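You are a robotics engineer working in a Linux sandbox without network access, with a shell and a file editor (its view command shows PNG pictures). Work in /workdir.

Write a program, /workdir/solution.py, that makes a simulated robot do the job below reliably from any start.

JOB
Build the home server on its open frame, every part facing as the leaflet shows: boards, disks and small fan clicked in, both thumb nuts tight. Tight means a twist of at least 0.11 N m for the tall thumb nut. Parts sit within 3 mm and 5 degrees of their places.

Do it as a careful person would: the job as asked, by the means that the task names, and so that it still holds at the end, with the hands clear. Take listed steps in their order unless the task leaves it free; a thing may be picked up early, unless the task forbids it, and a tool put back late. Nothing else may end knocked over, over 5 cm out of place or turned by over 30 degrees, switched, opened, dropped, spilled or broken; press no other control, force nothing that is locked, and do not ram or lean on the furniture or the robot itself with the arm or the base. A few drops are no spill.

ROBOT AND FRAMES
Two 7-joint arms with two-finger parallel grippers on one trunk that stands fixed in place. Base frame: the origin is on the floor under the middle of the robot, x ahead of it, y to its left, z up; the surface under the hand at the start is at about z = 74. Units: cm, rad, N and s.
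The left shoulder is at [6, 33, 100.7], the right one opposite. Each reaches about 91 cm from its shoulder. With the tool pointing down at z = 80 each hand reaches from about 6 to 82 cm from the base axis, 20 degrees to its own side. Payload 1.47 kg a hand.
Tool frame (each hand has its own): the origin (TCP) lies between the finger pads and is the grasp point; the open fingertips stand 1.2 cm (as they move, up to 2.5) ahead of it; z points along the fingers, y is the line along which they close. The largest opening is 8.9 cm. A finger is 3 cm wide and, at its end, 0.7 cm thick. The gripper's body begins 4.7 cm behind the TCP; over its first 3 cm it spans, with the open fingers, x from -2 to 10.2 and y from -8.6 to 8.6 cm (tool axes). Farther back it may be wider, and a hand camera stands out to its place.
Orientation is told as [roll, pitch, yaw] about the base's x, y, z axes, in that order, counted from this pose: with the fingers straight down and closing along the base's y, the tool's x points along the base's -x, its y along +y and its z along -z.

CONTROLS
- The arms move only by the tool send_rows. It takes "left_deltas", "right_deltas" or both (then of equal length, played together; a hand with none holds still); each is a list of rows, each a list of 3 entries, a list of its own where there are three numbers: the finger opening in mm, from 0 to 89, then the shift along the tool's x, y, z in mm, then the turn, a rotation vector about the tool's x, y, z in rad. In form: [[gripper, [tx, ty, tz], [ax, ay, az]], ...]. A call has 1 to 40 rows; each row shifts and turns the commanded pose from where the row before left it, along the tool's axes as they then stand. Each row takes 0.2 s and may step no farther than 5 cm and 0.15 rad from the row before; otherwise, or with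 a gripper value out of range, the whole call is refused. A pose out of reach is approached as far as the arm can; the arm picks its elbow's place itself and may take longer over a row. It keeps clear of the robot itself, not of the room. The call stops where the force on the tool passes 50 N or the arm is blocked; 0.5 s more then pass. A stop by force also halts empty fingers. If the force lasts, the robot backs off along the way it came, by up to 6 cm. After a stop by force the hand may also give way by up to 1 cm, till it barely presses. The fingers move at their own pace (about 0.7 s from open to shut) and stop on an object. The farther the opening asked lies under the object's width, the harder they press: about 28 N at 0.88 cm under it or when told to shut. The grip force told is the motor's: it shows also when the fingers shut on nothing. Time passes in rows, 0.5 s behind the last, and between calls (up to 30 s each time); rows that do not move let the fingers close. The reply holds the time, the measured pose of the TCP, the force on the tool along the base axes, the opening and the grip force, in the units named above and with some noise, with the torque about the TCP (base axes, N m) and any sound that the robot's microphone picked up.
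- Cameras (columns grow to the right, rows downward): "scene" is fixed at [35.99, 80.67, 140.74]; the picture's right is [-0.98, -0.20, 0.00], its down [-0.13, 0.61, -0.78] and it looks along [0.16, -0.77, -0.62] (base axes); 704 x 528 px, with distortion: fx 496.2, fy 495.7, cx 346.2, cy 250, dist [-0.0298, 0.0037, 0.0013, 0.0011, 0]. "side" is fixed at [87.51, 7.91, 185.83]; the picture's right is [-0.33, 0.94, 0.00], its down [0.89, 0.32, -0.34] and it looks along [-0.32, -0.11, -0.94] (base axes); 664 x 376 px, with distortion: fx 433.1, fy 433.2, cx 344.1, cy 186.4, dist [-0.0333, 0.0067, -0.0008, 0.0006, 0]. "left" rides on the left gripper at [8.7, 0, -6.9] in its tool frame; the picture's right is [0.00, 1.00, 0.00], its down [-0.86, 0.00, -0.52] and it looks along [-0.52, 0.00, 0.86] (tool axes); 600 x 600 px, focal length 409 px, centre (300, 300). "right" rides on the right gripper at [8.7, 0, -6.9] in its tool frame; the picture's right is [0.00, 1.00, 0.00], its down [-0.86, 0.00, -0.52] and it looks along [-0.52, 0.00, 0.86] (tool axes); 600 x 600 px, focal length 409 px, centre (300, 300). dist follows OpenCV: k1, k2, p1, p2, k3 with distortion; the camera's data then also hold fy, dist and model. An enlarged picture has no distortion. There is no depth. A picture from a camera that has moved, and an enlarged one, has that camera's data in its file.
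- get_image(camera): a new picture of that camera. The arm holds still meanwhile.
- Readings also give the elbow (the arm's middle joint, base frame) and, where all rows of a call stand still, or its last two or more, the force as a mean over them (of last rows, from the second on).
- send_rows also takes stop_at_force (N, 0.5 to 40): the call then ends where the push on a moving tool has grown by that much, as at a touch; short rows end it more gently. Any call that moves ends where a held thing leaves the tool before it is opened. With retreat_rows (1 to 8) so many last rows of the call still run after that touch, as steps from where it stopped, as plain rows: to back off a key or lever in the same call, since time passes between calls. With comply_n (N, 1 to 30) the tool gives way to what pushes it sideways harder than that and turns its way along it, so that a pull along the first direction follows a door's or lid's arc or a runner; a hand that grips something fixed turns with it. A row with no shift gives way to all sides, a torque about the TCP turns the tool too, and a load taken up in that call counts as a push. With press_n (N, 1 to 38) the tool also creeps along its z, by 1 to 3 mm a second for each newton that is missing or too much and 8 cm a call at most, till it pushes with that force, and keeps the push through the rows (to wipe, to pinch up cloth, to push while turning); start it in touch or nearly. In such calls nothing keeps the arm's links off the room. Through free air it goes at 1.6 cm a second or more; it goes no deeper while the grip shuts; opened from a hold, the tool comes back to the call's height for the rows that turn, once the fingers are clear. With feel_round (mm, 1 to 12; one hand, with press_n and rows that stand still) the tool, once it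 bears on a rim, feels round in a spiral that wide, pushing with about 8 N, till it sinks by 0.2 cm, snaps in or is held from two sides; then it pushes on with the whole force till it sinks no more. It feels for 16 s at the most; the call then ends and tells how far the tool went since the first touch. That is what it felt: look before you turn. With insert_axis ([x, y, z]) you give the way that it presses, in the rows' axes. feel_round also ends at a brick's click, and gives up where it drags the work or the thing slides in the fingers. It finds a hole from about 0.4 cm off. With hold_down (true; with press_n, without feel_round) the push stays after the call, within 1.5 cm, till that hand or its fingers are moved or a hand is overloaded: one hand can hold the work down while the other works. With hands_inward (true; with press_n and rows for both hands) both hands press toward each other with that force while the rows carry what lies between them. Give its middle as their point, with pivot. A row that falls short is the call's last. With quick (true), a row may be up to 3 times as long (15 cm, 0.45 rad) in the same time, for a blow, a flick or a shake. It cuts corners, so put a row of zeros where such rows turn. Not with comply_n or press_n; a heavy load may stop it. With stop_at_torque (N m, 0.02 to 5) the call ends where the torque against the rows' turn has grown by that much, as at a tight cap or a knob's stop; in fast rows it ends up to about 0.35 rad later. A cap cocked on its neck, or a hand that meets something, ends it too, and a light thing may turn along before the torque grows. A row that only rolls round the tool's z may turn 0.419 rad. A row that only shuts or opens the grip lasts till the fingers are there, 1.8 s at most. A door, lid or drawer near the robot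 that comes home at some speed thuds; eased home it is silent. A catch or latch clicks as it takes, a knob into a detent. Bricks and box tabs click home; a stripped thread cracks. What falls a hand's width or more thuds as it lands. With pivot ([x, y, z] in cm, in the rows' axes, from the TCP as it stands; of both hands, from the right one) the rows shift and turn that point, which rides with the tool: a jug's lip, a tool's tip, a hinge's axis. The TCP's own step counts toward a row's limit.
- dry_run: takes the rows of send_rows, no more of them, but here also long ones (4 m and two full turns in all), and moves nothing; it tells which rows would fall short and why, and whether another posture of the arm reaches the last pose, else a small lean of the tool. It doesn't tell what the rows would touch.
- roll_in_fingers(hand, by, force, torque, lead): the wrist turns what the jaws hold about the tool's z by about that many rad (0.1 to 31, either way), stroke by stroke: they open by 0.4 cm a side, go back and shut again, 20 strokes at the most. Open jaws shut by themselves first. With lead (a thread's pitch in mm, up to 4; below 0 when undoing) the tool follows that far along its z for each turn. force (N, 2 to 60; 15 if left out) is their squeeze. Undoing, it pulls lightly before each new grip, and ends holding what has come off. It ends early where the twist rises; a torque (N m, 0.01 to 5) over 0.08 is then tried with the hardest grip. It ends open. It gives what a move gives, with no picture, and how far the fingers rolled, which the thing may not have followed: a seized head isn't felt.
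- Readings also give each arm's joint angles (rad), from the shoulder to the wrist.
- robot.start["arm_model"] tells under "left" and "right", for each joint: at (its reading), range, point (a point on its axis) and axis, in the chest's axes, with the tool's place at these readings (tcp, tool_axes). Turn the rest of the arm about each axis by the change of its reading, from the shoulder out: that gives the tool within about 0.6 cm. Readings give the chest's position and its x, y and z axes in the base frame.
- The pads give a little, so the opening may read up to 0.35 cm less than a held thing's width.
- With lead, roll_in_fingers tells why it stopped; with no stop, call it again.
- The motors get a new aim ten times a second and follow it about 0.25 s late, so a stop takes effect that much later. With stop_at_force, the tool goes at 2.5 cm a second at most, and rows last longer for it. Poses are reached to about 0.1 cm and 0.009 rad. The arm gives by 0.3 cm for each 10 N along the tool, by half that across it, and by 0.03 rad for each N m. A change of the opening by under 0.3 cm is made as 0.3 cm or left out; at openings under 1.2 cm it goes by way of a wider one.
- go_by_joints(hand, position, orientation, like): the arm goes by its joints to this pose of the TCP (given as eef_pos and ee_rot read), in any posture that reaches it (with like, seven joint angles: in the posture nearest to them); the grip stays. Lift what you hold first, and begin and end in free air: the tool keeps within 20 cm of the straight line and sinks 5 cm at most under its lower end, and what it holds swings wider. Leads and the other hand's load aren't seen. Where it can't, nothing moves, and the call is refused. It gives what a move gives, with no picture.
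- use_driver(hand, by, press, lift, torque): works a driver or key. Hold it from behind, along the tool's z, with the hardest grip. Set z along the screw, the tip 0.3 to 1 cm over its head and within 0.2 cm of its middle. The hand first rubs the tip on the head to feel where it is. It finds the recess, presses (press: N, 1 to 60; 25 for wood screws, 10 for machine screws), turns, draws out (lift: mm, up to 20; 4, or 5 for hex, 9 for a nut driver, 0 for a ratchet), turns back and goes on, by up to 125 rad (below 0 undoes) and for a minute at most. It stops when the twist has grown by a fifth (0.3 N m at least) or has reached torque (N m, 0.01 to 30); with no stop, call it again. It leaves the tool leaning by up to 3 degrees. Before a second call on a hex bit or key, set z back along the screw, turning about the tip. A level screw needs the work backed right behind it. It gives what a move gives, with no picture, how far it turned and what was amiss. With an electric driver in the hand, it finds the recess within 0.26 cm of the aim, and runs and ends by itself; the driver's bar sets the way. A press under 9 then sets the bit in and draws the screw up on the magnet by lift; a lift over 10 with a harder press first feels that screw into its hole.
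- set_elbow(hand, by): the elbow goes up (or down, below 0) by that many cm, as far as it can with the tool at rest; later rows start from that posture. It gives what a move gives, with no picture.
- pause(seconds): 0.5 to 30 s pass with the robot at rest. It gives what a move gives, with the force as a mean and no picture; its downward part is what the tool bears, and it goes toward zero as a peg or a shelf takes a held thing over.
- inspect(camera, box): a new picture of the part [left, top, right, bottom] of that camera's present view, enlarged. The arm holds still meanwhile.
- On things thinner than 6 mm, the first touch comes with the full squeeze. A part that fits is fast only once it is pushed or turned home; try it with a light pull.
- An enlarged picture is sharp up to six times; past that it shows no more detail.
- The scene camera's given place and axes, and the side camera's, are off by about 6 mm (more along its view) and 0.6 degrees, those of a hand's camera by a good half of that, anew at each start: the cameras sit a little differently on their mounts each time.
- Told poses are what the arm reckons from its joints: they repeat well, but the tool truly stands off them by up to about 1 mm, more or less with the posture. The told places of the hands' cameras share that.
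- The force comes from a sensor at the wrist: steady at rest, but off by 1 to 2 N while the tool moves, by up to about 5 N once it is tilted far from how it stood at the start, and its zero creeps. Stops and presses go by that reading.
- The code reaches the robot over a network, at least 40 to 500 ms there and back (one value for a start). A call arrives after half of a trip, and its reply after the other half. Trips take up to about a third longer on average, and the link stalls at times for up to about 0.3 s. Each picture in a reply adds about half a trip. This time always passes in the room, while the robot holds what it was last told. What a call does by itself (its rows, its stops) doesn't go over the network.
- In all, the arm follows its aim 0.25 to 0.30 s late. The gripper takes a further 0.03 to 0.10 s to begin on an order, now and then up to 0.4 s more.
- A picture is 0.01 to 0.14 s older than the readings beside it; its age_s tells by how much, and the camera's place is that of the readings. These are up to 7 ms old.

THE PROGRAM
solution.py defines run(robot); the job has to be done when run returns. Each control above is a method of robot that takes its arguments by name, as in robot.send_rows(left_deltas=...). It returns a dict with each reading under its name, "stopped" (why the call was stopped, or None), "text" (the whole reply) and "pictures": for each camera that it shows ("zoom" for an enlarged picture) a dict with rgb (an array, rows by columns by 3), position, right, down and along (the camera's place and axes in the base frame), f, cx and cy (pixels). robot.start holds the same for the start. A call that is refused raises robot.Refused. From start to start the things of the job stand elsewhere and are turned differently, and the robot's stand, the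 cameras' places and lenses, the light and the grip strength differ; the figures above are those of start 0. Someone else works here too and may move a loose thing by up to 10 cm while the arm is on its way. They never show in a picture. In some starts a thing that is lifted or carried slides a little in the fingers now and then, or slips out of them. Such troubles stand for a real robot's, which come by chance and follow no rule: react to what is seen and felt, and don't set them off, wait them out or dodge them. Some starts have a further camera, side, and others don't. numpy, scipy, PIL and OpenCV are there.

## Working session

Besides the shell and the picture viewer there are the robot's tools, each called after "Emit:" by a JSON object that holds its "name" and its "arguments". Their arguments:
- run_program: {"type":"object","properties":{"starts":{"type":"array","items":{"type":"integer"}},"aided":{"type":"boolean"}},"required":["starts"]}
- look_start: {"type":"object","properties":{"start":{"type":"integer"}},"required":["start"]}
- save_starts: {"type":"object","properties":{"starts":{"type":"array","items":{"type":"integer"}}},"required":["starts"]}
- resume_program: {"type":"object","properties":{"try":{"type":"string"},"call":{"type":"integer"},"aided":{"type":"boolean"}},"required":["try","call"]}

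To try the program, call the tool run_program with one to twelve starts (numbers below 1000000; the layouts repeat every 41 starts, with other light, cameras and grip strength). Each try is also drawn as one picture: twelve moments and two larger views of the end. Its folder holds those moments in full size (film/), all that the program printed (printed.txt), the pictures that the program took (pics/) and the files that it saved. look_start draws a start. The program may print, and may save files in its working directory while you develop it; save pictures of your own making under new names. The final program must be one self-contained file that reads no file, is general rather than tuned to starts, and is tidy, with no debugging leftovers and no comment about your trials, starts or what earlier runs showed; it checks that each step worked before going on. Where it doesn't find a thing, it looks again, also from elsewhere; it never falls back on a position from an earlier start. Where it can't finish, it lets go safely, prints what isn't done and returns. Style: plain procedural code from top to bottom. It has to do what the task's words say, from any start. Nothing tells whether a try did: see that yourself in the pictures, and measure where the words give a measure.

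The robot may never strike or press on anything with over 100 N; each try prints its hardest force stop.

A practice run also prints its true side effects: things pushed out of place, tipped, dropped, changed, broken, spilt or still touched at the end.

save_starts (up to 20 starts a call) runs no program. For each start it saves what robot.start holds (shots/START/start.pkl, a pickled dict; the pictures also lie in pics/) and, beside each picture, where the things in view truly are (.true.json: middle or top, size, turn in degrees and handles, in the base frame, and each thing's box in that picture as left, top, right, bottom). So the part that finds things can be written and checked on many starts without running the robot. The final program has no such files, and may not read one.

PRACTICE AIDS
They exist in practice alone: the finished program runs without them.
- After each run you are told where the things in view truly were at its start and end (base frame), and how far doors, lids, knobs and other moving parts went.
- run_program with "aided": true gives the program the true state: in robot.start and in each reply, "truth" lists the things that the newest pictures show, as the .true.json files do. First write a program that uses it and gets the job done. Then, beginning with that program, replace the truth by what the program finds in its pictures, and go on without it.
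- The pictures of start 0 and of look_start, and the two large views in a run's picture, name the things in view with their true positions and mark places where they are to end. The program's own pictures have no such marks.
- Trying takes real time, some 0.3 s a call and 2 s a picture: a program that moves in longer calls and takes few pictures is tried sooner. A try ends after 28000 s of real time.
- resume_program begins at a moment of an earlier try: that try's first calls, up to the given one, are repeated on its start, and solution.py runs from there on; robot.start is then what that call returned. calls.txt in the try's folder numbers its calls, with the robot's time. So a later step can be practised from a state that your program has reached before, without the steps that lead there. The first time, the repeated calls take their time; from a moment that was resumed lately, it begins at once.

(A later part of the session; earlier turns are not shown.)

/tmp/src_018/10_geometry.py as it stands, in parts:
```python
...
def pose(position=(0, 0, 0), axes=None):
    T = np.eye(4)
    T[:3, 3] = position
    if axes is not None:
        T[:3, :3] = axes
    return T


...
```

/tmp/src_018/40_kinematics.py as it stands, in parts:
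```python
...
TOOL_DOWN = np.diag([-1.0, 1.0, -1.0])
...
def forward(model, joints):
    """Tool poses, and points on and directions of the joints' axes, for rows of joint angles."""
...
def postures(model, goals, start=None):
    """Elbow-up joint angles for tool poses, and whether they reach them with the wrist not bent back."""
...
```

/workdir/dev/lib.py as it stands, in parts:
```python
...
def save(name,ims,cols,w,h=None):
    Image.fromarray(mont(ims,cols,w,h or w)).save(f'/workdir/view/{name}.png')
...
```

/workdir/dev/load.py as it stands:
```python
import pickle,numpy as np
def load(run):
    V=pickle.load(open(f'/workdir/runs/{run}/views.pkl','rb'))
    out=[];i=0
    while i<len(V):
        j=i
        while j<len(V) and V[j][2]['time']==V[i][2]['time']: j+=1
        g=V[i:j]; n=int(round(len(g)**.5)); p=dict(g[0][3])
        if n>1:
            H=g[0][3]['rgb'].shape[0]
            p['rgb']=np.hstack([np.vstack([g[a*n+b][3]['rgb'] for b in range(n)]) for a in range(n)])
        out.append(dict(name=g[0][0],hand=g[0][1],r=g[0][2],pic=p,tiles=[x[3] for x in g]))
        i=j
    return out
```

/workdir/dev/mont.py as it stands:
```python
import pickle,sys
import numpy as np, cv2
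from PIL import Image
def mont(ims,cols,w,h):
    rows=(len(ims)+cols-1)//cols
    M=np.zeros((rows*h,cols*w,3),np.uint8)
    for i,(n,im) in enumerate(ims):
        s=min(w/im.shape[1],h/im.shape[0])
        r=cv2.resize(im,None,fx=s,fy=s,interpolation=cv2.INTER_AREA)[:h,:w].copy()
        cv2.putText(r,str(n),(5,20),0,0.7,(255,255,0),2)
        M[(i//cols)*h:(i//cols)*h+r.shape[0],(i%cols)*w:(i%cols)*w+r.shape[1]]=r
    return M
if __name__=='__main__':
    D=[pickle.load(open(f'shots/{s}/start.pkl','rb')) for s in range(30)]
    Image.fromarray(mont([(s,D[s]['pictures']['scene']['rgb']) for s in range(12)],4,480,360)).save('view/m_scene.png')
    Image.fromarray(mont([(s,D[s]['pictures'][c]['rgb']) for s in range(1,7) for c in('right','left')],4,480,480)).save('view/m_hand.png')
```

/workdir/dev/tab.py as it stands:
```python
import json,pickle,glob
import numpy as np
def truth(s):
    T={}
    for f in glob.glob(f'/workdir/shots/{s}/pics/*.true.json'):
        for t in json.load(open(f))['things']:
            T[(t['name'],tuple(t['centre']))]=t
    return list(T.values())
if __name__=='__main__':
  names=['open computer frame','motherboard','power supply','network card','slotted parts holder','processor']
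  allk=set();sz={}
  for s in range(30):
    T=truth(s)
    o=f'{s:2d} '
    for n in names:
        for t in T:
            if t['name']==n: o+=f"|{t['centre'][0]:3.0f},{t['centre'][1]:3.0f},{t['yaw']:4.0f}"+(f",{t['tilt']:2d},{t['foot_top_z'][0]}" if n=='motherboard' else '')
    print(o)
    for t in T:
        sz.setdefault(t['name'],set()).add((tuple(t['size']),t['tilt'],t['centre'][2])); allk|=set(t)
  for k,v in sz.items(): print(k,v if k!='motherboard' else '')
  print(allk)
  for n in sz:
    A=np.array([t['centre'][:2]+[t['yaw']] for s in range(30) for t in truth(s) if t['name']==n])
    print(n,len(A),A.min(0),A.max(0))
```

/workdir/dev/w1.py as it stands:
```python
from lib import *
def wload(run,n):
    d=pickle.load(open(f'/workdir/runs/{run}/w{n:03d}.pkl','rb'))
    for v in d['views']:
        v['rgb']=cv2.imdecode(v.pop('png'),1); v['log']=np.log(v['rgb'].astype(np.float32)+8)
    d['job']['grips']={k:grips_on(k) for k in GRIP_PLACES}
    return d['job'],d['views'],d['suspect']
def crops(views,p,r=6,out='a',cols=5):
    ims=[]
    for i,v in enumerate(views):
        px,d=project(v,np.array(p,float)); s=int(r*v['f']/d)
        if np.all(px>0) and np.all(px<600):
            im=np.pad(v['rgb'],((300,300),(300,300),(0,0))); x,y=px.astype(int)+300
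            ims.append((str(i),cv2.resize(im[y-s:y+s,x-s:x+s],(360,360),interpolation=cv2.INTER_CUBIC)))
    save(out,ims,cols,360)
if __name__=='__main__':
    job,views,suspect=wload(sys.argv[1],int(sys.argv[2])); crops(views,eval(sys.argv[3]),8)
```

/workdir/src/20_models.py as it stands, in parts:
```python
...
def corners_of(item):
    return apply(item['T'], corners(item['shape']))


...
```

```bash
cd /workdir/dev && cat > /tmp/a.py <<'E'
import sys; sys.path.insert(0,'/workdir/dev')
from w1 import *
job,views,s=wload('019_start24',37)
print(job['table'])
save('a',[(str(i),v['rgb']) for i,v in enumerate(views)][:10],4,450)
E
python3 /tmp/a.py; grep -n "^4[23][0-9] " ../runs/019_start11/calls.log | cut -c1-330; grep -n "^60[3-9] \|^61[0-2] " ../runs/019_start11/calls.log | cut -c1-330
```

```text
(np.float64(26.20000000000004), np.float64(-69.6000000000002), np.float64(59.399999999998585))
420:420 1066.2 send_rows left {'left_deltas': 4, 'stop_at_force': 5} [53.35, 18.02, 84.67] [0.3, -0.2, 0.4] [0.02, 0.02, -0.01] 0.0 None | left joints allow a turn about the tool's z of: [4.014, -2.967]
421:421 1068.6 send_rows left {'left_deltas': 10, 'stop_at_force': 4} [53.41, 18.0, 83.98] [0.4, -0.3, 0.8] [0.07, 0.07, -0.02] 0.0 stopped in row 9 (left hand): the force on the tool changed by as much as was asked; the commanded pose now lies on the row's line, as far along as the tool got | left joints allow a turn about the 
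422:422 1070.1 send_rows left {'left_deltas': 4} [53.35, 18.01, 83.96] [0.4, -0.4, 6.7] [0.06, 0.08, -0.02] 0.0 None | left joints allow a turn about the tool's z of: [4.014, -2.967]
423:423 1071.5 send_rows left {'left_deltas': 4} [53.37, 18.01, 83.95] [-1.0, -0.4, 14.4] [0.06, 0.15, -0.02] 0.0 None | left joints allow a turn about the tool's z of: [4.014, -2.967]
424:424 1073.0 send_rows left {'left_deltas': 4} [53.35, 18.01, 83.94] [-0.7, -0.5, 20.0] [0.06, 0.18, -0.01] 0.0 None | left joints allow a turn about the tool's z of: [4.014, -2.967]
425:425 1074.4 send_rows left {'left_deltas': 4} [53.33, 18.03, 83.92] [-1.4, 0.2, 25.8] [0.07, 0.1, 0.0] 0.0 None | left joints allow a turn about the tool's z of: [4.014, -2.967]
426:426 1075.9 send_rows left {'left_deltas': 4} [53.28, 18.0, 83.85] [-1.1, 1.1, 32.3] [0.12, 0.49, -0.02] 0.0 None | left joints allow a turn about the tool's z of: [4.014, -2.967] / heard: snap
427:427 1077.5 send_rows left {'left_deltas': 5} [53.29, 18.01, 83.92] [0.6, -0.3, -0.1] [0.04, 0.07, -0.01] 0.0 None | left joints allow a turn about the tool's z of: [4.014, -2.967]
428:428 1079.8 send_rows left {'left_deltas': 8} [53.3, 18.03, 90.99] [0.1, -0.2, 0.0] [0.05, 0.02, -0.01] 0.0 None | left joints allow a turn about the tool's z of: [3.316, -2.793]
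429:429 1084.0 send_rows left {'left_deltas': 9} [35.81, 1.52, 83.4] [1.0, 0.1, 0.3] [-0.03, 0.08, 0.06] 0.0 None | left joints allow a turn about the tool's z of: [3.491, -3.316]
430:430 1084.0 inspect left {'box': [129, 7, 485, 363]} None None None None None | 1.69 times; it has an f, cx and cy of its own
431:431 1085.7 send_rows left {'left_deltas': 1} [35.75, 1.48, 83.4] [0.5, -0.3, -0.1] [0.07, 0.04, 0.01] 6.52 None | left joints allow a turn about the tool's z of: [3.491, -3.316]
432:432 1090.2 send_rows left {'left_deltas': 19, 'stop_at_force': 6} [34.81, 3.44, 76.97] [0.0, -0.3, 0.3] [0.02, -0.03, -0.02] 6.52 None | left joints allow a turn about the tool's z of: [3.491, -4.014]
433:433 1091.2 send_rows left {'left_deltas': 1} [34.81, 3.42, 76.99] [0.0, -0.3, 0.6] [0.02, -0.02, -0.01] 5.62 None | left joints allow a turn about the tool's z of: [3.491, -4.014]
434:434 1091.2 inspect left {'box': [64, 75, 553, 564]} None None None None None | 1.23 times; it has an f, cx and cy of its own
435:435 1094.4 send_rows left {'left_deltas': 11} [34.78, 3.48, 84.03] [0.3, -0.3, -0.8] [0.06, 0.03, -0.01] 5.62 None | left joints allow a turn about the tool's z of: [3.665, -3.316]
436:436 1095.5 send_rows left {'left_deltas': 2} [34.81, 3.49, 87.51] [0.2, -0.2, -0.8] [0.05, 0.01, -0.01] 5.62 None | left joints allow a turn about the tool's z of: [3.665, -3.316]
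437:437 1097.5 go_by_joints left {'position': [39.34, 0.53, 95.1], 'orientation': [-0.41, -0.15, -3.12]} [39.39, 0.52, 95.16] [0.6, -0.6, -0.6] [0.08, 0.07, 0.01] 5.62 None | 
438:438 1099.4 go_by_joints left {'position': [38.66, 3.57, 94.18], 'orientation': [-0.5, 0.34, -2.18]} [38.67, 3.61, 94.2] [0.2, -0.5, -0.7] [0.07, 0.02, -0.02] 5.62 None | 
439:439 1101.5 go_by_joints left {'position': [32.89, 12.21, 88.1], 'orientation': [0.01, 1.05, -1.03]} [33.3, 11.72, 88.3] [0.4, -0.4, -0.3] [0.08, 0.05, 0.0] 4.1 stopped (left hand): the held thing left the tool; the commanded pose is now the measured one | heard: thud, thud / stopped (left hand): the held thing left the tool;
603:603 1514.2 get_image right {} None None None None None | taken
604:604 1546.6 send_rows right {'right_deltas': 8} [25.2, -33.67, 115.31] [0.9, -0.4, -0.1] [0.06, 0.09, 0.07] 8.89 None | right joints allow a turn about the tool's z of: [2.443, -6.283] / hardest press of base, trunk or arm so far: 81 N / stops so far: 2
605:605 1549.4 go_by_joints left {'position': [62.53, 59.46, 110.37], 'orientation': [0.0, 0.16, -2.01]} [62.58, 59.44, 110.34] [0.5, -0.1, -0.2] [0.02, 0.05, 0.01] 8.86 None | hardest press of base, trunk or arm so far: 81 N / stops so far: 2
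606:606 1549.4 get_image left {} None None None None None | taken
607:607 1552.3 go_by_joints left {'position': [26.01, 34.62, 114.73], 'orientation': [0.0, -0.49, -0.75]} [26.0, 34.56, 114.7] [0.2, -0.3, -0.1] [0.05, 0.01, 0.0] 8.86 None | hardest press of base, trunk or arm so far: 81 N / stops so far: 2
608:608 1553.9 go_by_joints right {'position': [38.21, -42.41, 109.9], 'orientation': [0.6, -0.17, 0.26]} [33.53, -39.26, 113.36] [-0.1, -0.3, -0.1] [0.03, 0.01, 0.03] 8.89 stopped (right hand): the arm was blocked; the commanded pose is now the measured one | the right forearm leant on something, up to 103 N / hardest press of 
609:609 1554.9 go_by_joints right {'position': [47.85, -47.27, 110.33], 'orientation': [-0.0, 0.16, -0.27]} [34.12, -39.29, 113.06] [0.5, -0.2, 0.2] [-0.01, 0.05, 0.06] 8.89 stopped (right hand): the arm was blocked; the commanded pose is now the measured one | the right forearm leant on something, up to 45 N / hardest press of 
610:610 1556.7 go_by_joints right {'position': [25.17, -33.7, 115.28], 'orientation': [0.0, -0.54, 0.87]} [25.18, -33.69, 115.3] [0.9, -0.3, 0.1] [0.03, 0.1, 0.07] 8.89 None | the right forearm leant on something, up to 6 N / hardest press of base, trunk or arm so far: 81 N / stops so far: 4
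611:611 1559.7 go_by_joints left {'position': [47.6, 51.4, 110.37], 'orientation': [0.0, 0.16, -0.13]} [47.55, 51.49, 110.4] [0.5, -0.3, -0.2] [0.05, 0.05, -0.01] 8.86 None | hardest press of base, trunk or arm so far: 81 N / stops so far: 4
612:612 1559.7 get_image left {} None None None None None | taken
```

View /workdir/view/a.png

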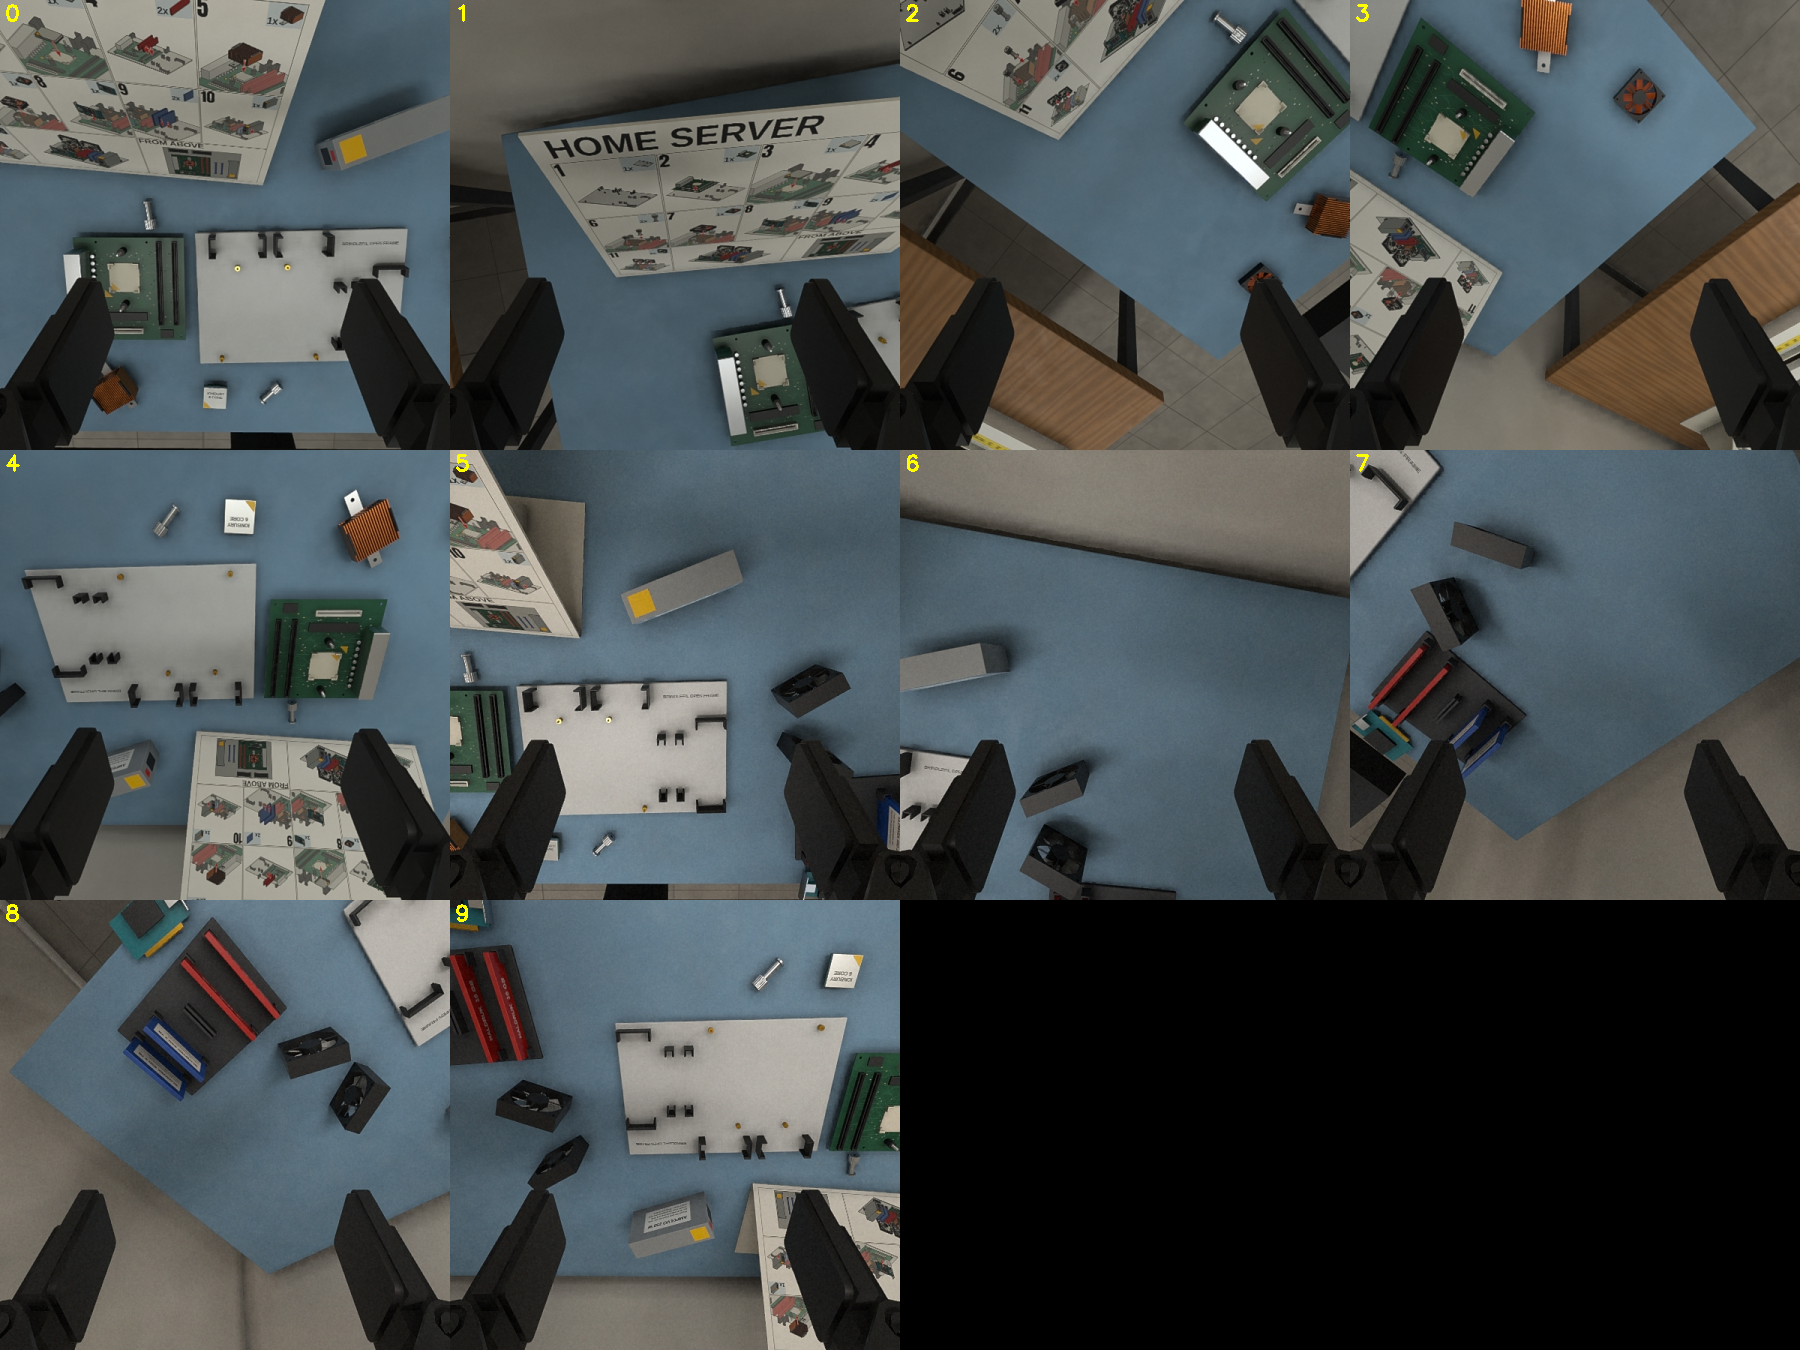

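```bash
cd /workdir/runs && grep -l "leant\|hardest press" 01[4-9]*/calls.log; grep -n "leant" 019_start11/calls.log | cut -c1-400; grep -n "^5[89][0-9] \|^60[0-3] " 019_start11/calls.log | cut -c1-230; python3 - <<'E'
import sys,pickle,glob,json; sys.path.insert(0,'/workdir/dev')
from lib import *
for d in sorted(glob.glob('/workdir/runs/01[89]_start*'),key=lambda s:int(s.split('start')[1])):
    f=sorted(glob.glob(d+'/c0*.pkl'))[0]; j=pickle.load(open(f,'rb'))
    print(d[-12:],np.round(j['table'],1),'shoulders',j['left']['model']['points'][0].round(1),j['right']['model']['points'][0].round(1),'minx',round(min(corners_of(t)[:,0].min() for t in j['things']),1))
E
```

```text
019_start11/calls.log
570:570 1431.3 go_by_joints right {'position': [19.15, -20.9, 94.74], 'orientation': [0.0, -0.01, 0.0]} [19.47, -21.08, 94.76] [0.8, -0.4, 0.2] [0.05, 0.1, 0.01] 8.89 stopped (right hand): the arm was blocked (forearm on something outside); the commanded pose is now the measured one | the right forearm leant on something, up to 81 N / hardest press of base, trunk or arm so far: 81 N / stops so far
592:592 1502.0 go_by_joints right {'position': [19.15, -20.9, 94.74], 'orientation': [0.0, -0.01, 0.0]} [19.67, -21.12, 95.48] [1.0, -0.2, -0.2] [0.02, 0.13, 0.01] 8.89 stopped (right hand): the arm was blocked (forearm on something outside); the commanded pose is now the measured one | the right forearm leant on something, up to 55 N / hardest press of base, trunk or arm so far: 81 N / stops so f
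608:608 1553.9 go_by_joints right {'position': [38.21, -42.41, 109.9], 'orientation': [0.6, -0.17, 0.26]} [33.53, -39.26, 113.36] [-0.1, -0.3, -0.1] [0.03, 0.01, 0.03] 8.89 stopped (right hand): the arm was blocked; the commanded pose is now the measured one | the right forearm leant on something, up to 103 N / hardest press of base, trunk or arm so far: 81 N / stops so far: 3 / stopped (right han
609:609 1554.9 go_by_joints right {'position': [47.85, -47.27, 110.33], 'orientation': [-0.0, 0.16, -0.27]} [34.12, -39.29, 113.06] [0.5, -0.2, 0.2] [-0.01, 0.05, 0.06] 8.89 stopped (right hand): the arm was blocked; the commanded pose is now the measured one | the right forearm leant on something, up to 45 N / hardest press of base, trunk or arm so far: 81 N / stops so far: 4 / stopped (right han
610:610 1556.7 go_by_joints right {'position': [25.17, -33.7, 115.28], 'orientation': [0.0, -0.54, 0.87]} [25.18, -33.69, 115.3] [0.9, -0.3, 0.1] [0.03, 0.1, 0.07] 8.89 None | the right forearm leant on something, up to 6 N / hardest press of base, trunk or arm so far: 81 N / stops so far: 4
615:615 1570.3 go_by_joints right {'position': [19.15, -20.9, 94.74], 'orientation': [0.0, -0.01, 0.0]} [19.4, -21.2, 94.88] [0.3, -0.1, -0.4] [0.01, 0.02, 0.0] 8.89 stopped (right hand): the arm was blocked (forearm on something outside); the commanded pose is now the measured one | the right forearm leant on something, up to 71 N / hardest press of base, trunk or arm so far: 81 N / stops so far:
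580:580 1443.6 pause right {'seconds': 0.5} [26.18, -27.81, 94.75] [0.9, -0.2, -0.2] [0.02, 0.12, 0.0] 8.89 None | hardest press of base, trunk or arm so far: 81 N / stops so far: 1
581:581 1443.6 get_image right {} None None None None None | taken
582:582 1476.0 send_rows right {'right_deltas': 8} [25.21, -33.64, 115.34] [1.0, -0.2, 0.0] [0.03, 0.1, 0.07] 8.89 None | right joints allow a turn about the tool's z of: [2.443, -6.283] / hardest press of base, trunk or arm so fa
583:583 1480.6 go_by_joints left {'position': [63.89, 7.3, 111.76], 'orientation': [0.0, 0.37, 1.54]} [63.85, 7.28, 111.75] [0.2, -0.2, -0.1] [0.03, 0.01, -0.03] 8.86 None | hardest press of base, trunk or arm so far: 81 N / stops
584:584 1480.6 get_image left {} None None None None None | taken
585:585 1483.3 go_by_joints left {'position': [49.75, 43.52, 110.37], 'orientation': [0.0, 0.16, 0.67]} [49.7, 43.57, 110.39] [0.1, -0.2, 0.0] [0.05, -0.01, -0.02] 8.86 None | hardest press of base, trunk or arm so far: 81 N / sto
586:586 1483.3 get_image left {} None None None None None | taken
587:587 1489.2 go_by_joints left {'position': [43.73, 65.57, 113.09], 'orientation': [0.0, -0.02, -0.9]} [43.7, 65.64, 113.13] [0.5, -0.1, 0.2] [0.02, 0.06, -0.01] 8.86 None | hardest press of base, trunk or arm so far: 81 N / sto
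588:588 1489.2 get_image left {} None None None None None | taken
589:589 1492.0 go_by_joints left {'position': [58.5, 26.1, 112.61], 'orientation': [0.0, 0.05, -1.6]} [58.49, 26.16, 112.6] [0.4, -0.1, 0.2] [0.02, 0.03, -0.01] 8.86 None | hardest press of base, trunk or arm so far: 81 N / stops 
590:590 1492.0 get_image left {} None None None None None | taken
591:591 1495.5 go_by_joints left {'position': [26.01, 34.62, 114.73], 'orientation': [0.0, -0.49, -0.75]} [26.01, 34.67, 114.78] [0.3, -0.1, 0.2] [0.03, 0.02, -0.03] 8.86 None | hardest press of base, trunk or arm so far: 81 N / s
592:592 1502.0 go_by_joints right {'position': [19.15, -20.9, 94.74], 'orientation': [0.0, -0.01, 0.0]} [19.67, -21.12, 95.48] [1.0, -0.2, -0.2] [0.02, 0.13, 0.01] 8.89 stopped (right hand): the arm was blocked (forearm on somethi
593:593 1503.1 pause right {'seconds': 0.5} [19.67, -21.11, 95.49] [0.9, 0.0, -0.3] [0.0, 0.12, 0.01] 8.89 None | hardest press of base, trunk or arm so far: 81 N / stops so far: 2
594:594 1503.1 get_image right {} None None None None None | taken
595:595 1505.9 go_by_joints right {'position': [26.07, -13.87, 94.74], 'orientation': [0.0, -0.01, -1.57]} [26.09, -13.84, 94.69] [0.8, -0.4, -0.2] [0.05, 0.12, 0.01] 8.89 None | hardest press of base, trunk or arm so far: 81 N / 
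596:596 1507.0 pause right {'seconds': 0.5} [26.08, -13.85, 94.7] [0.9, -0.3, -0.1] [0.04, 0.11, 0.01] 8.89 None | hardest press of base, trunk or arm so far: 81 N / stops so far: 2
597:597 1507.0 get_image right {} None None None None None | taken
598:598 1509.4 go_by_joints right {'position': [33.1, -20.78, 94.74], 'orientation': [0.0, -0.01, 3.14]} [33.11, -20.8, 94.74] [0.8, -0.3, 0.2] [0.03, 0.11, 0.0] 8.89 None | hardest press of base, trunk or arm so far: 81 N / stops
599:599 1510.5 pause right {'seconds': 0.5} [33.1, -20.78, 94.74] [0.8, -0.4, 0.2] [0.05, 0.09, 0.0] 8.89 None | hardest press of base, trunk or arm so far: 81 N / stops so far: 2
600:600 1510.5 get_image right {} None None None None None | taken
601:601 1513.1 go_by_joints right {'position': [26.18, -27.81, 94.74], 'orientation': [0.0, -0.01, 1.57]} [26.15, -27.83, 94.74] [1.0, -0.5, 0.0] [0.06, 0.13, 0.01] 8.89 None | hardest press of base, trunk or arm so far: 81 N / st
602:602 1514.2 pause right {'seconds': 0.5} [26.17, -27.82, 94.76] [1.0, -0.4, -0.1] [0.06, 0.14, 0.0] 8.89 None | hardest press of base, trunk or arm so far: 81 N / stops so far: 2
603:603 1514.2 get_image right {} None None None None None | taken
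s/019_start0 [ 31.  -69.6  59.4] shoulders [  6.   33.  100.7] [  6.  -33.  100.7] minx 31.6
s/018_start0 [ 31.  -69.6  59.1] shoulders [  6.   33.  100.7] [  6.  -33.  100.7] minx 31.6
s/018_start1 [ 35.5 -54.6  74.4] shoulders [  6.   33.  100.7] [  6.  -33.  100.7] minx 38.6
s/018_start2 [ 40.9 -70.2  59.4] shoulders [  6.   33.  100.7] [  6.  -33.  100.7] minx 43.2
s/019_start4 [ 40.9 -49.8  79.5] shoulders [  6.   33.  100.7] [  6.  -33.  100.7] minx 41.6
s/018_start6 [ 31.  -54.9  75. ] shoulders [  6.   33.  100.7] [  6.  -33.  100.7] minx 33.4
s/018_start9 [ 35.8 -59.7  70.2] shoulders [  6.   33.  100.7] [  6.  -33.  100.7] minx 38.4
/018_start11 [ 26.2 -49.8  80.4] shoulders [  6.   33.  100.7] [  6.  -33.  100.7] minx 27.6
/019_start11 [ 26.2 -49.8  80.4] shoulders [  6.   33.  100.7] [  6.  -33.  100.7] minx 27.6
/018_start14 [ 41.2 -54.6  74.7] shoulders [  6.   33.  100.7] [  6.  -33.  100.7] minx 43.3
/018_start15 [ 31.  -54.9  74.4] shoulders [  6.   33.  100.7] [  6.  -33.  100.7] minx 32.3
/019_start17 [ 30.7 -69.3  60. ] shoulders [  6.   33.  100.7] [  6.  -33.  100.7] minx 35.0
/018_start17 [ 30.7 -69.3  60. ] shoulders [  6.   33.  100.7] [  6.  -33.  100.7] minx 35.0
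/019_start19 [ 36.1 -54.9  74.7] shoulders [  6.   33.  100.7] [  6.  -33.  100.7] minx 37.1
/018_start19 [ 36.1 -54.9  74.7] shoulders [  6.   33.  100.7] [  6.  -33.  100.7] minx 37.1
/019_start21 [ 25.9 -60.   69.9] shoulders [  6.   33.  100.7] [  6.  -33.  100.7] minx 29.1
/018_start21 [ 25.9 -60.   69.9] shoulders [  6.   33.  100.7] [  6.  -33.  100.7] minx 29.1
/018_start22 [ 31.  -49.8  80.4] shoulders [  6.   33.  100.7] [  6.  -33.  100.7] minx 33.4
/019_start22 [ 31.  -49.8  80.4] shoulders [  6.   33.  100.7] [  6.  -33.  100.7] minx 33.4
/019_start24 [ 26.2 -69.6  59.4] shoulders [  6.   33.  100.7] [  6.  -33.  100.7] minx 31.3
/019_start25 [ 26.2 -64.8  64.8] shoulders [  6.   33.  100.7] [  6.  -33.  100.7] minx 24.8
/019_start27 [ 31.  -60.   69.6] shoulders [  6.   33.  100.7] [  6.  -33.  100.7] minx 32.0
/019_start28 [ 31.  -54.6  75.3] shoulders [  6.   33.  100.7] [  6.  -33.  100.7] minx 32.9
/019_start29 [ 35.8 -60.   69.9] shoulders [  6.   33.  100.7] [  6.  -33.  100.7] minx 38.4
```

View /workdir/runs/019_start11/film.png

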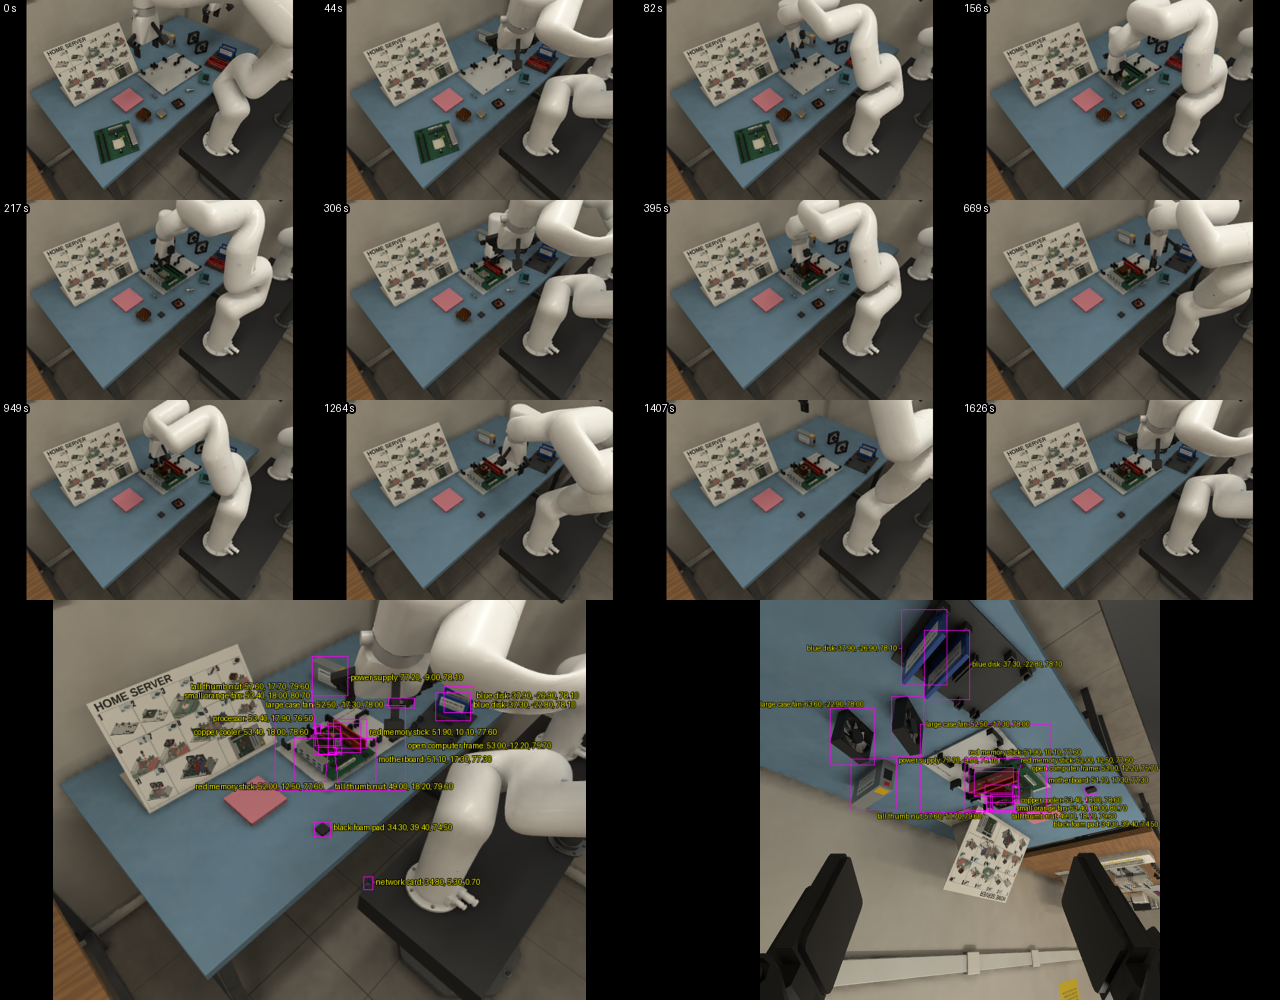

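```bash
cd /workdir/dev && cat lib.py | head -40; python3 - <<'E'
import sys,pickle,glob,json; sys.path.insert(0,'/workdir/dev')
from lib import *
np.set_printoptions(precision=2,suppress=True,linewidth=200)
j=pickle.load(open(sorted(glob.glob('/workdir/runs/019_start11/c0*.pkl'))[0],'rb'))
m=j['right']['model']; print(m['points'],m['axes'],m['at'],m['limits'])
for p,o in [([19.15,-20.9,94.74],[0,-.01,0]),([26.07, -13.87, 94.74],[0.0, -0.01, -1.57]),([38.21, -42.41, 109.9],[0.6, -0.17, 0.26]),([47.85, -47.27, 110.33],[-0.0, 0.16, -0.27]),([25.17, -33.7, 115.28],[0.0, -0.54, 0.87])]:
    T=pose(p,Rotation.from_euler('xyz',o).as_matrix()@TOOL_DOWN)
    q,ok=postures(m,[T]); _,pts,ax=forward(m,q); print(p,ok,q[0]); print('   ',pts[0,3],pts[0,4],pts[0,5],ax[0,3])
E
grep -n "^56[5-9] \|^57[0-3] " ../runs/019_start11/calls.log | cut -c1-200
```

```text
import glob,sys,pickle,json,time
sys.path.insert(0,'/workdir/dev')
def note(*a): pass
def snap(*a,**k): pass
def keep_views(*a): pass
_s=open('/workdir/dev/spy.py').read(); exec(_s[_s.index('def told_pose'):_s.index('def snap')])
for _f in sorted(glob.glob('/workdir/src/*.py')): exec(compile(open(_f).read(),_f,'exec'))
from PIL import Image
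from load import load
from mont import mont
from tab import truth
np.set_printoptions(precision=3,suppress=True,linewidth=200)
KIND={'open computer frame':'frame','motherboard':'board','processor':'processor','red memory stick':'memory','copper cooler':'cooler','tall thumb nut':'nut','small orange fan':'small fan','network card':'card','blue disk':'disk','power supply':'power supply','large case fan':'large fan','slotted parts holder':'holder'}
def mkview(p,r=None,hand=None):
    R=np.column_stack([p['right'],p['down'],p['along']]); R=Rotation.from_matrix(R).as_matrix()
    v=dict(T=pose(p['position'],R),f=p['f'],centre=np.array([p['cx'],p['cy']]),rgb=p['rgb'],log=np.log(p['rgb'].astype(np.float32)+8),hands=[])
    if r is not None:
        Tt=pose(r[hand+'_eef_pos'],Rotation.from_euler('xyz',r[hand+'_ee_rot']).as_matrix()@np.diag([-1.,1,-1]))
        v['hands']=[thing('hand',Tt,hand_shape(r[hand+'_gripper_width'],0.35))]
    return v
def true_things(s):
    out=[]
    for t in truth(s):
        k=KIND.get(t['name'])
        if not k: continue
        R=turn(0,0,np.radians(t['yaw']))
        if k=='nut' or (k=='card' and t['tilt']>45): R=R@turn(np.pi/2,0,0)
        it=thing(k,R); it['T']=pose(np.array(t['centre'])-R[:3,:3]@it['shape']['middle'],R[:3,:3])
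        if k=='frame': it['T'][2,3]=74
        it['truth']=t
        out.append(it)
    return out
def draw(view,items,others,reach=0.1,size=None):
    im=view['rgb'].copy()
    for it in items:
        L=outline(view,it,others)
        if len(L['points'])<1: continue
        o,s=find_edges(view,L,reach)
        ok=(s*(np.abs(o)<2*(0.6/L['scale']+0.008)[:,None]+0.02)).max(1)>0.12
        for p,k in zip(L['pixels'],ok):
[[  5.98 -33.01 100.71]
 [  5.98 -33.01 100.71]
 [  4.25 -33.84 129.95]
 [  8.74 -31.15 130.29]
 [ 38.88 -13.17 128.96]
 [ 38.88 -13.17 128.96]
 [ 45.4   -9.26 119.26]] [[ 0.    0.    1.  ]
 [-0.43  0.9   0.  ]
 [-0.06 -0.03  1.  ]
 [-0.51  0.86 -0.01]
 [ 0.83  0.49 -0.26]
 [-0.51  0.86  0.  ]
 [-0.    0.   -1.  ]] [ 0.45 -0.07  0.09  1.9   0.01  1.31 -2.6 ] [[-2.89 -1.86 -2.89  0.11 -2.89 -1.5  -2.89]
 [ 2.89  1.9   2.89  3.    2.89  2.95  2.89]]
[19.15, -20.9, 94.74] [ True] [ 0.75 -1.17  0.    2.9  -0.01  1.41 -2.39]
    [-12.27 -49.99 116.98] [ 13.36 -26.09 119.37] [ 13.36 -26.09 119.37] [-0.68  0.73 -0.  ]
[26.07, -13.87, 94.74] [ True] [ 0.76 -0.67  0.    2.68 -0.01  1.14 -0.8 ]
    [ -4.12 -42.68 126.99] [ 20.61 -18.91 119.47] [ 20.61 -18.91 119.47] [-0.69  0.72 -0.  ]
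[38.21, -42.41, 109.9] [ True] [-0.6  -0.24 -0.04  1.97  0.48  1.8   2.2 ]
    [  4.29 -32.12 130.42] [ 32.31 -53.17 132.62] [ 32.31 -53.17 132.62] [0.6  0.8  0.01]
[47.85, -47.27, 110.33] [ True] [ 1.04  0.25 -1.55  1.59  0.21  1.71  2.89]
    [ 14.24 -29.31 129.07] [ 45.12 -44.59 135.87] [ 45.12 -44.59 135.87] [ 0.47  0.85 -0.25]
[25.17, -33.7, 115.28] [ True] [-0.4  -1.11 -0.15  2.39  0.4   1.71  1.88]
    [-16.28 -24.38 118.48] [ 10.18 -40.25 135.26] [ 10.18 -40.25 135.26] [0.45 0.88 0.13]
565:565 1413.9 get_image right {} None None None None None | taken
566:566 1416.5 go_by_joints right {'position': [52.88, -40.82, 110.33], 'orientation': [0.0, 0.16, -1.07]} [52.8, -40.87, 110.33] [0.5, -0.1, -0.2] [0.02, 0.07, 0.0] 8.89 None | 
567:567 1416.5 get_image right {} None None None None None | taken
568:568 1422.5 go_by_joints right {'position': [52.22, -25.05, 112.56], 'orientation': [0.0, 0.05, 1.2]} [52.2, -25.05, 112.58] [0.6, -0.1, -0.3] [0.0, 0.08, 0.0] 8.89 None | 
569:569 1422.5 get_image right {} None None None None None | taken
570:570 1431.3 go_by_joints right {'position': [19.15, -20.9, 94.74], 'orientation': [0.0, -0.01, 0.0]} [19.47, -21.08, 94.76] [0.8, -0.4, 0.2] [0.05, 0.1, 0.01] 8.89 stopped (right hand): the arm was
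571:571 1432.4 pause right {'seconds': 0.5} [19.47, -21.08, 94.76] [0.9, -0.2, 0.1] [0.03, 0.12, 0.0] 8.89 None | hardest press of base, trunk or arm so far: 81 N / stops so far: 1
572:572 1432.4 get_image right {} None None None None None | taken
573:573 1435.3 go_by_joints right {'position': [26.07, -13.87, 94.74], 'orientation': [0.0, -0.01, -1.57]} [26.07, -13.8, 94.81] [0.4, -0.4, -0.2] [0.06, 0.04, 0.01] 8.89 None | hardest press of base,
```

```bash
cd /workdir/runs && for s in 28 29 4 11 25; do echo == $s; grep -B7 -A1 TROUBLE 019_start$s/log.txt | grep -v "found \(frame\|holder\|disk\|power\|large\|memory\)" | head -24 | cut -c1-210; done; grep -h facing 019_start*/log.txt | awk '{print $4}' | sort -n | tr '\n' ' '
```

```text
== 28
57 105 found nut 0.7 [38.66  8.91 74.82] yaw 13.5 tilt 90.0 False
57 105 found nut 0.68 [38.66 -3.98 74.82] yaw -125.8 tilt 90.0 False
57 105 CHECKPOINT
57 105 plan board inf
57 105 DRAG left [65.33 43.72 78.55] [-1.5  0.   0. ] [ 0.  0. -1.]
59 137 see board 0.9 535 1 [65.3 43.7 77.4] yaw -179.2 tilt 11.4 moved (-0.03 -0.03 0.04 | -0.5 0.1 0.1)
62 149 dragged (-1.37 -0.01 -0.46 | 0.0 -0.5 -0.0) [ 1.8 -0.4  2.8]
63 151 TROUBLE board there was no way to take hold of the board
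--
223 430 pressed [-0.06 -0.07 -0.02] [-0.2  0.8 10.5] 0
224 432 pressed [-0.09 -0.06 -0.03] [ 0.   0.3 14.4] 0
225 433 pressed [-0.05 -0.05 -0.11] [ 1.5  1.9 17.6] 1
227 437 CHECKPOINT
227 437 plan cooler 0.1 ('left', array([ 0., -0., -1.]), array([0.  , 0.  , 3.82]), 5.6, array([58.16,  4.29, 76.76]), array([ 0., -0.,  1.]))
233 450 see cooler 0.93 212 1 [47.24 44.47 75.78] yaw 68.1 tilt 0.4 moved (0.02 -0.00 0.01 | -0.0 -0.4 -0.3)
236 457 grip cooler 5.56 4.08
236 457 TROUBLE cooler the fingers did not shut properly on the cooler
== 29
250 586 rolled 17.052 the twist at the wrist rose to the torque asked for
252 589 server 0.84 322 (-0.00 0.04 -0.00 | 0.0 -0.0 -0.1)
252 589 SEATED nut 0.96 51 (-0.02 0.00 -0.00 | 0.0 0.9 -0.0)
252 589 CHECKPOINT
252 589 plan nut 8.2 ('left', array([ 0., -1.,  0.]), array([0.  , 1.88, 3.5 ]), 1.6, array([40.75,  8.42, 74.82]), array([0., 1., 0.]))
255 600 see nut 0.86 108 1 [69.39 24.62 74.82] yaw 147.6 tilt 89.9 moved (-0.04 0.08 -0.00 | 0.1 -0.0 -0.7)
257 606 grip nut 1.64 0.0
257 606 TROUBLE nut the fingers did not shut properly on the nut
== 4
175 372 pressed [-0.09  0.04 -0.03] [-2.1  1.2 15.8] 0
176 374 pressed [-0.1   0.07 -0.04] [-1.   1.3 21.3] 0
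177 375 pressed [-0.11  0.04 -0.04] [-1.1  1.6 25.6] 0
178 377 pressed [-0.08  0.07 -0.12] [-1.   1.2 30.1] 1
180 382 CHECKPOINT
180 382 plan cooler 0.1 ('left', array([ 0.,  0., -1.]), array([0.  , 0.  , 3.82]), 5.6, array([70.18, 19.72, 76.76]), array([-0., -0.,  1.]))
183 387 see cooler 0.95 185 1 [49.78 48.52 75.78] yaw 83.4 tilt 0.1 moved (0.00 0.03 0.00 | -0.0 -0.1 -0.1)
185 394 TROUBLE cooler the fingers touched something on their way to the cooler
--
261 572    two 1.0 1.0 12 (0.05 0.00 -0.02 | -0.0 0.8 -0.0)
263 577 down nut (0.01 -0.03 0.17 | -0.2 -0.1 -0.3) [-0.8  1.5  1.6]
265 581 plan nut 0.1 ('left', array([ 0.,  0., -1.]), array([0. , 0. , 5.5]), 1.6, array([65.87, 20.22, 77.54]), array([-0., -0.,  1.]))
271 588 see nut 0.99 72 1 [51.72 16.75 76.1 ] yaw 0.1 tilt 0.3 moved (0.01 -0.01 -0.00 | 0.2 -0.2 0.3)
276 598 grip nut 1.64 1.6
277 598 in hand nut 42 (-0.04 0.00 0.01 | -0.0 -0.3 -0.0) 1.6
277 598    two 0.9 0.6 48 (0.24 0.01 0.42 | -0.0 0.6 0.0)
278 602 TROUBLE nut the nut slipped out of the fingers
== 11
255 601 SEATED nut 0.92 51 (0.00 0.00 0.01 | 0.0 0.1 -0.0)
255 601 CHECKPOINT
255 601 plan nut 6.8 ('left', array([ 0.  , -0.87, -0.5 ]), array([0.  , 2.34, 3.82]), 1.6, array([49. , -9.6, 74. ]), array([0., 0., 1.]))
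258 605 see nut 0.99 84 1 [46.04 33.01 74.82] yaw 79.2 tilt 89.9 moved (-0.02 -0.06 -0.00 | -0.0 -0.1 -0.1)
262 613 grip nut 1.64 1.69
263 613 in hand nut 12 (0.04 0.01 0.02 | -0.0 0.4 -0.0) 1.69
263 613    two 1.0 1.0 13 (0.02 0.01 0.03 | -0.1 0.7 -0.0)
266 619 TROUBLE nut the nut slipped out of the fingers
--
302 681 found small fan 0.69 [32.89 28.31 74.71] yaw -11.6 tilt 0.0 False
302 681 found card 0.78 [34.78  2.51 74.71] yaw -61.8 tilt 91.3 True
302 681    level 0.72 askew 0.54 [0.57 0.57 0.72 0.72 0.72 0.72 0.57 0.57]
302 681 found nut 0.72 [40.63 15.62 74.82] yaw -8.5 tilt 90.0 False
302 681 plan nut 11.4 ('left', array([ 0., -1.,  0.]), array([-0.94,  2.14,  2.1 ]), 4.2, array([74.05, 13.82, 74.82]), array([0., 1., 0.]))
305 716 see nut 0.92 107 1 [40.62 15.54 74.82] yaw -8.5 tilt 89.9 moved (-0.01 -0.08 -0.00 | -0.1 0.0 -0.0)
310 724 grip nut 4.2 2.66
310 724 TROUBLE nut the fingers did not shut properly on the nut
--
426 1076 pressed [-0.13  0.   -0.13] [-1.1  1.1 32.3] 1
428 1080 CHECKPOINT
428 1080 plan card 7.8 ('left', array([-0.5 , -0.87, -0.  ]), array([-1.05,  2.25,  2.8 ]), 5.6, array([29.34, 12.75, 78.6 ]), array([1., 0., 0.]))
430 1084 see card 0.99 275 1 [34.79  2.42 74.71] yaw -61.8 tilt 90.7 moved (0.01 -0.08 -0.03 | -0.4 0.5 -0.1)
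433 1091 grip card 5.6 5.62
434 1091 in hand card 157 (0.01 0.03 0.03 | -0.3 -0.2 0.5) 5.62
== 25
70 169 pressed [-0.05  0.06 -0.12] [-2.   0.2 19.9] 1
72 173 CHECKPOINT
72 173 plan processor 3.2 ('left', array([ 0., -0., -1.]), array([0.  , 0.  , 2.68]), 3.9, array([50.63,  3.24, 76.22]), array([ 0., -0.,  1.]))
76 181 see processor 0.96 122 1 [34.16 15.42 75.36] yaw -86.7 tilt 0.2 moved (-0.05 -0.01 0.00 | 0.0 -0.2 0.2)
81 190 grip processor 3.9 3.99
82 190 in hand processor 72 (0.01 -0.00 -0.01 | 0.0 -0.3 -0.1) 3.99
82 190    two 1.0 1.0 70 (-0.10 -0.00 0.11 | 0.0 -1.5 0.1)
83 193 TROUBLE processor the processor slipped out of the fingers
-0.0 -0.0 0.31 0.33 0.41 0.42 0.51 0.54 0.58 0.59 0.61 0.62 0.65 0.66 0.72 0.77 0.77 0.78 0.86 0.87 0.88 0.88 0.89 0.9 0.91 0.91 0.99 1.02 1.18 1.19 1.2 1.24 1.28 1.29 1.33 1.33 1.36 1.37 1.42 1.43 1.43 1.43 1.49 1.5 
```

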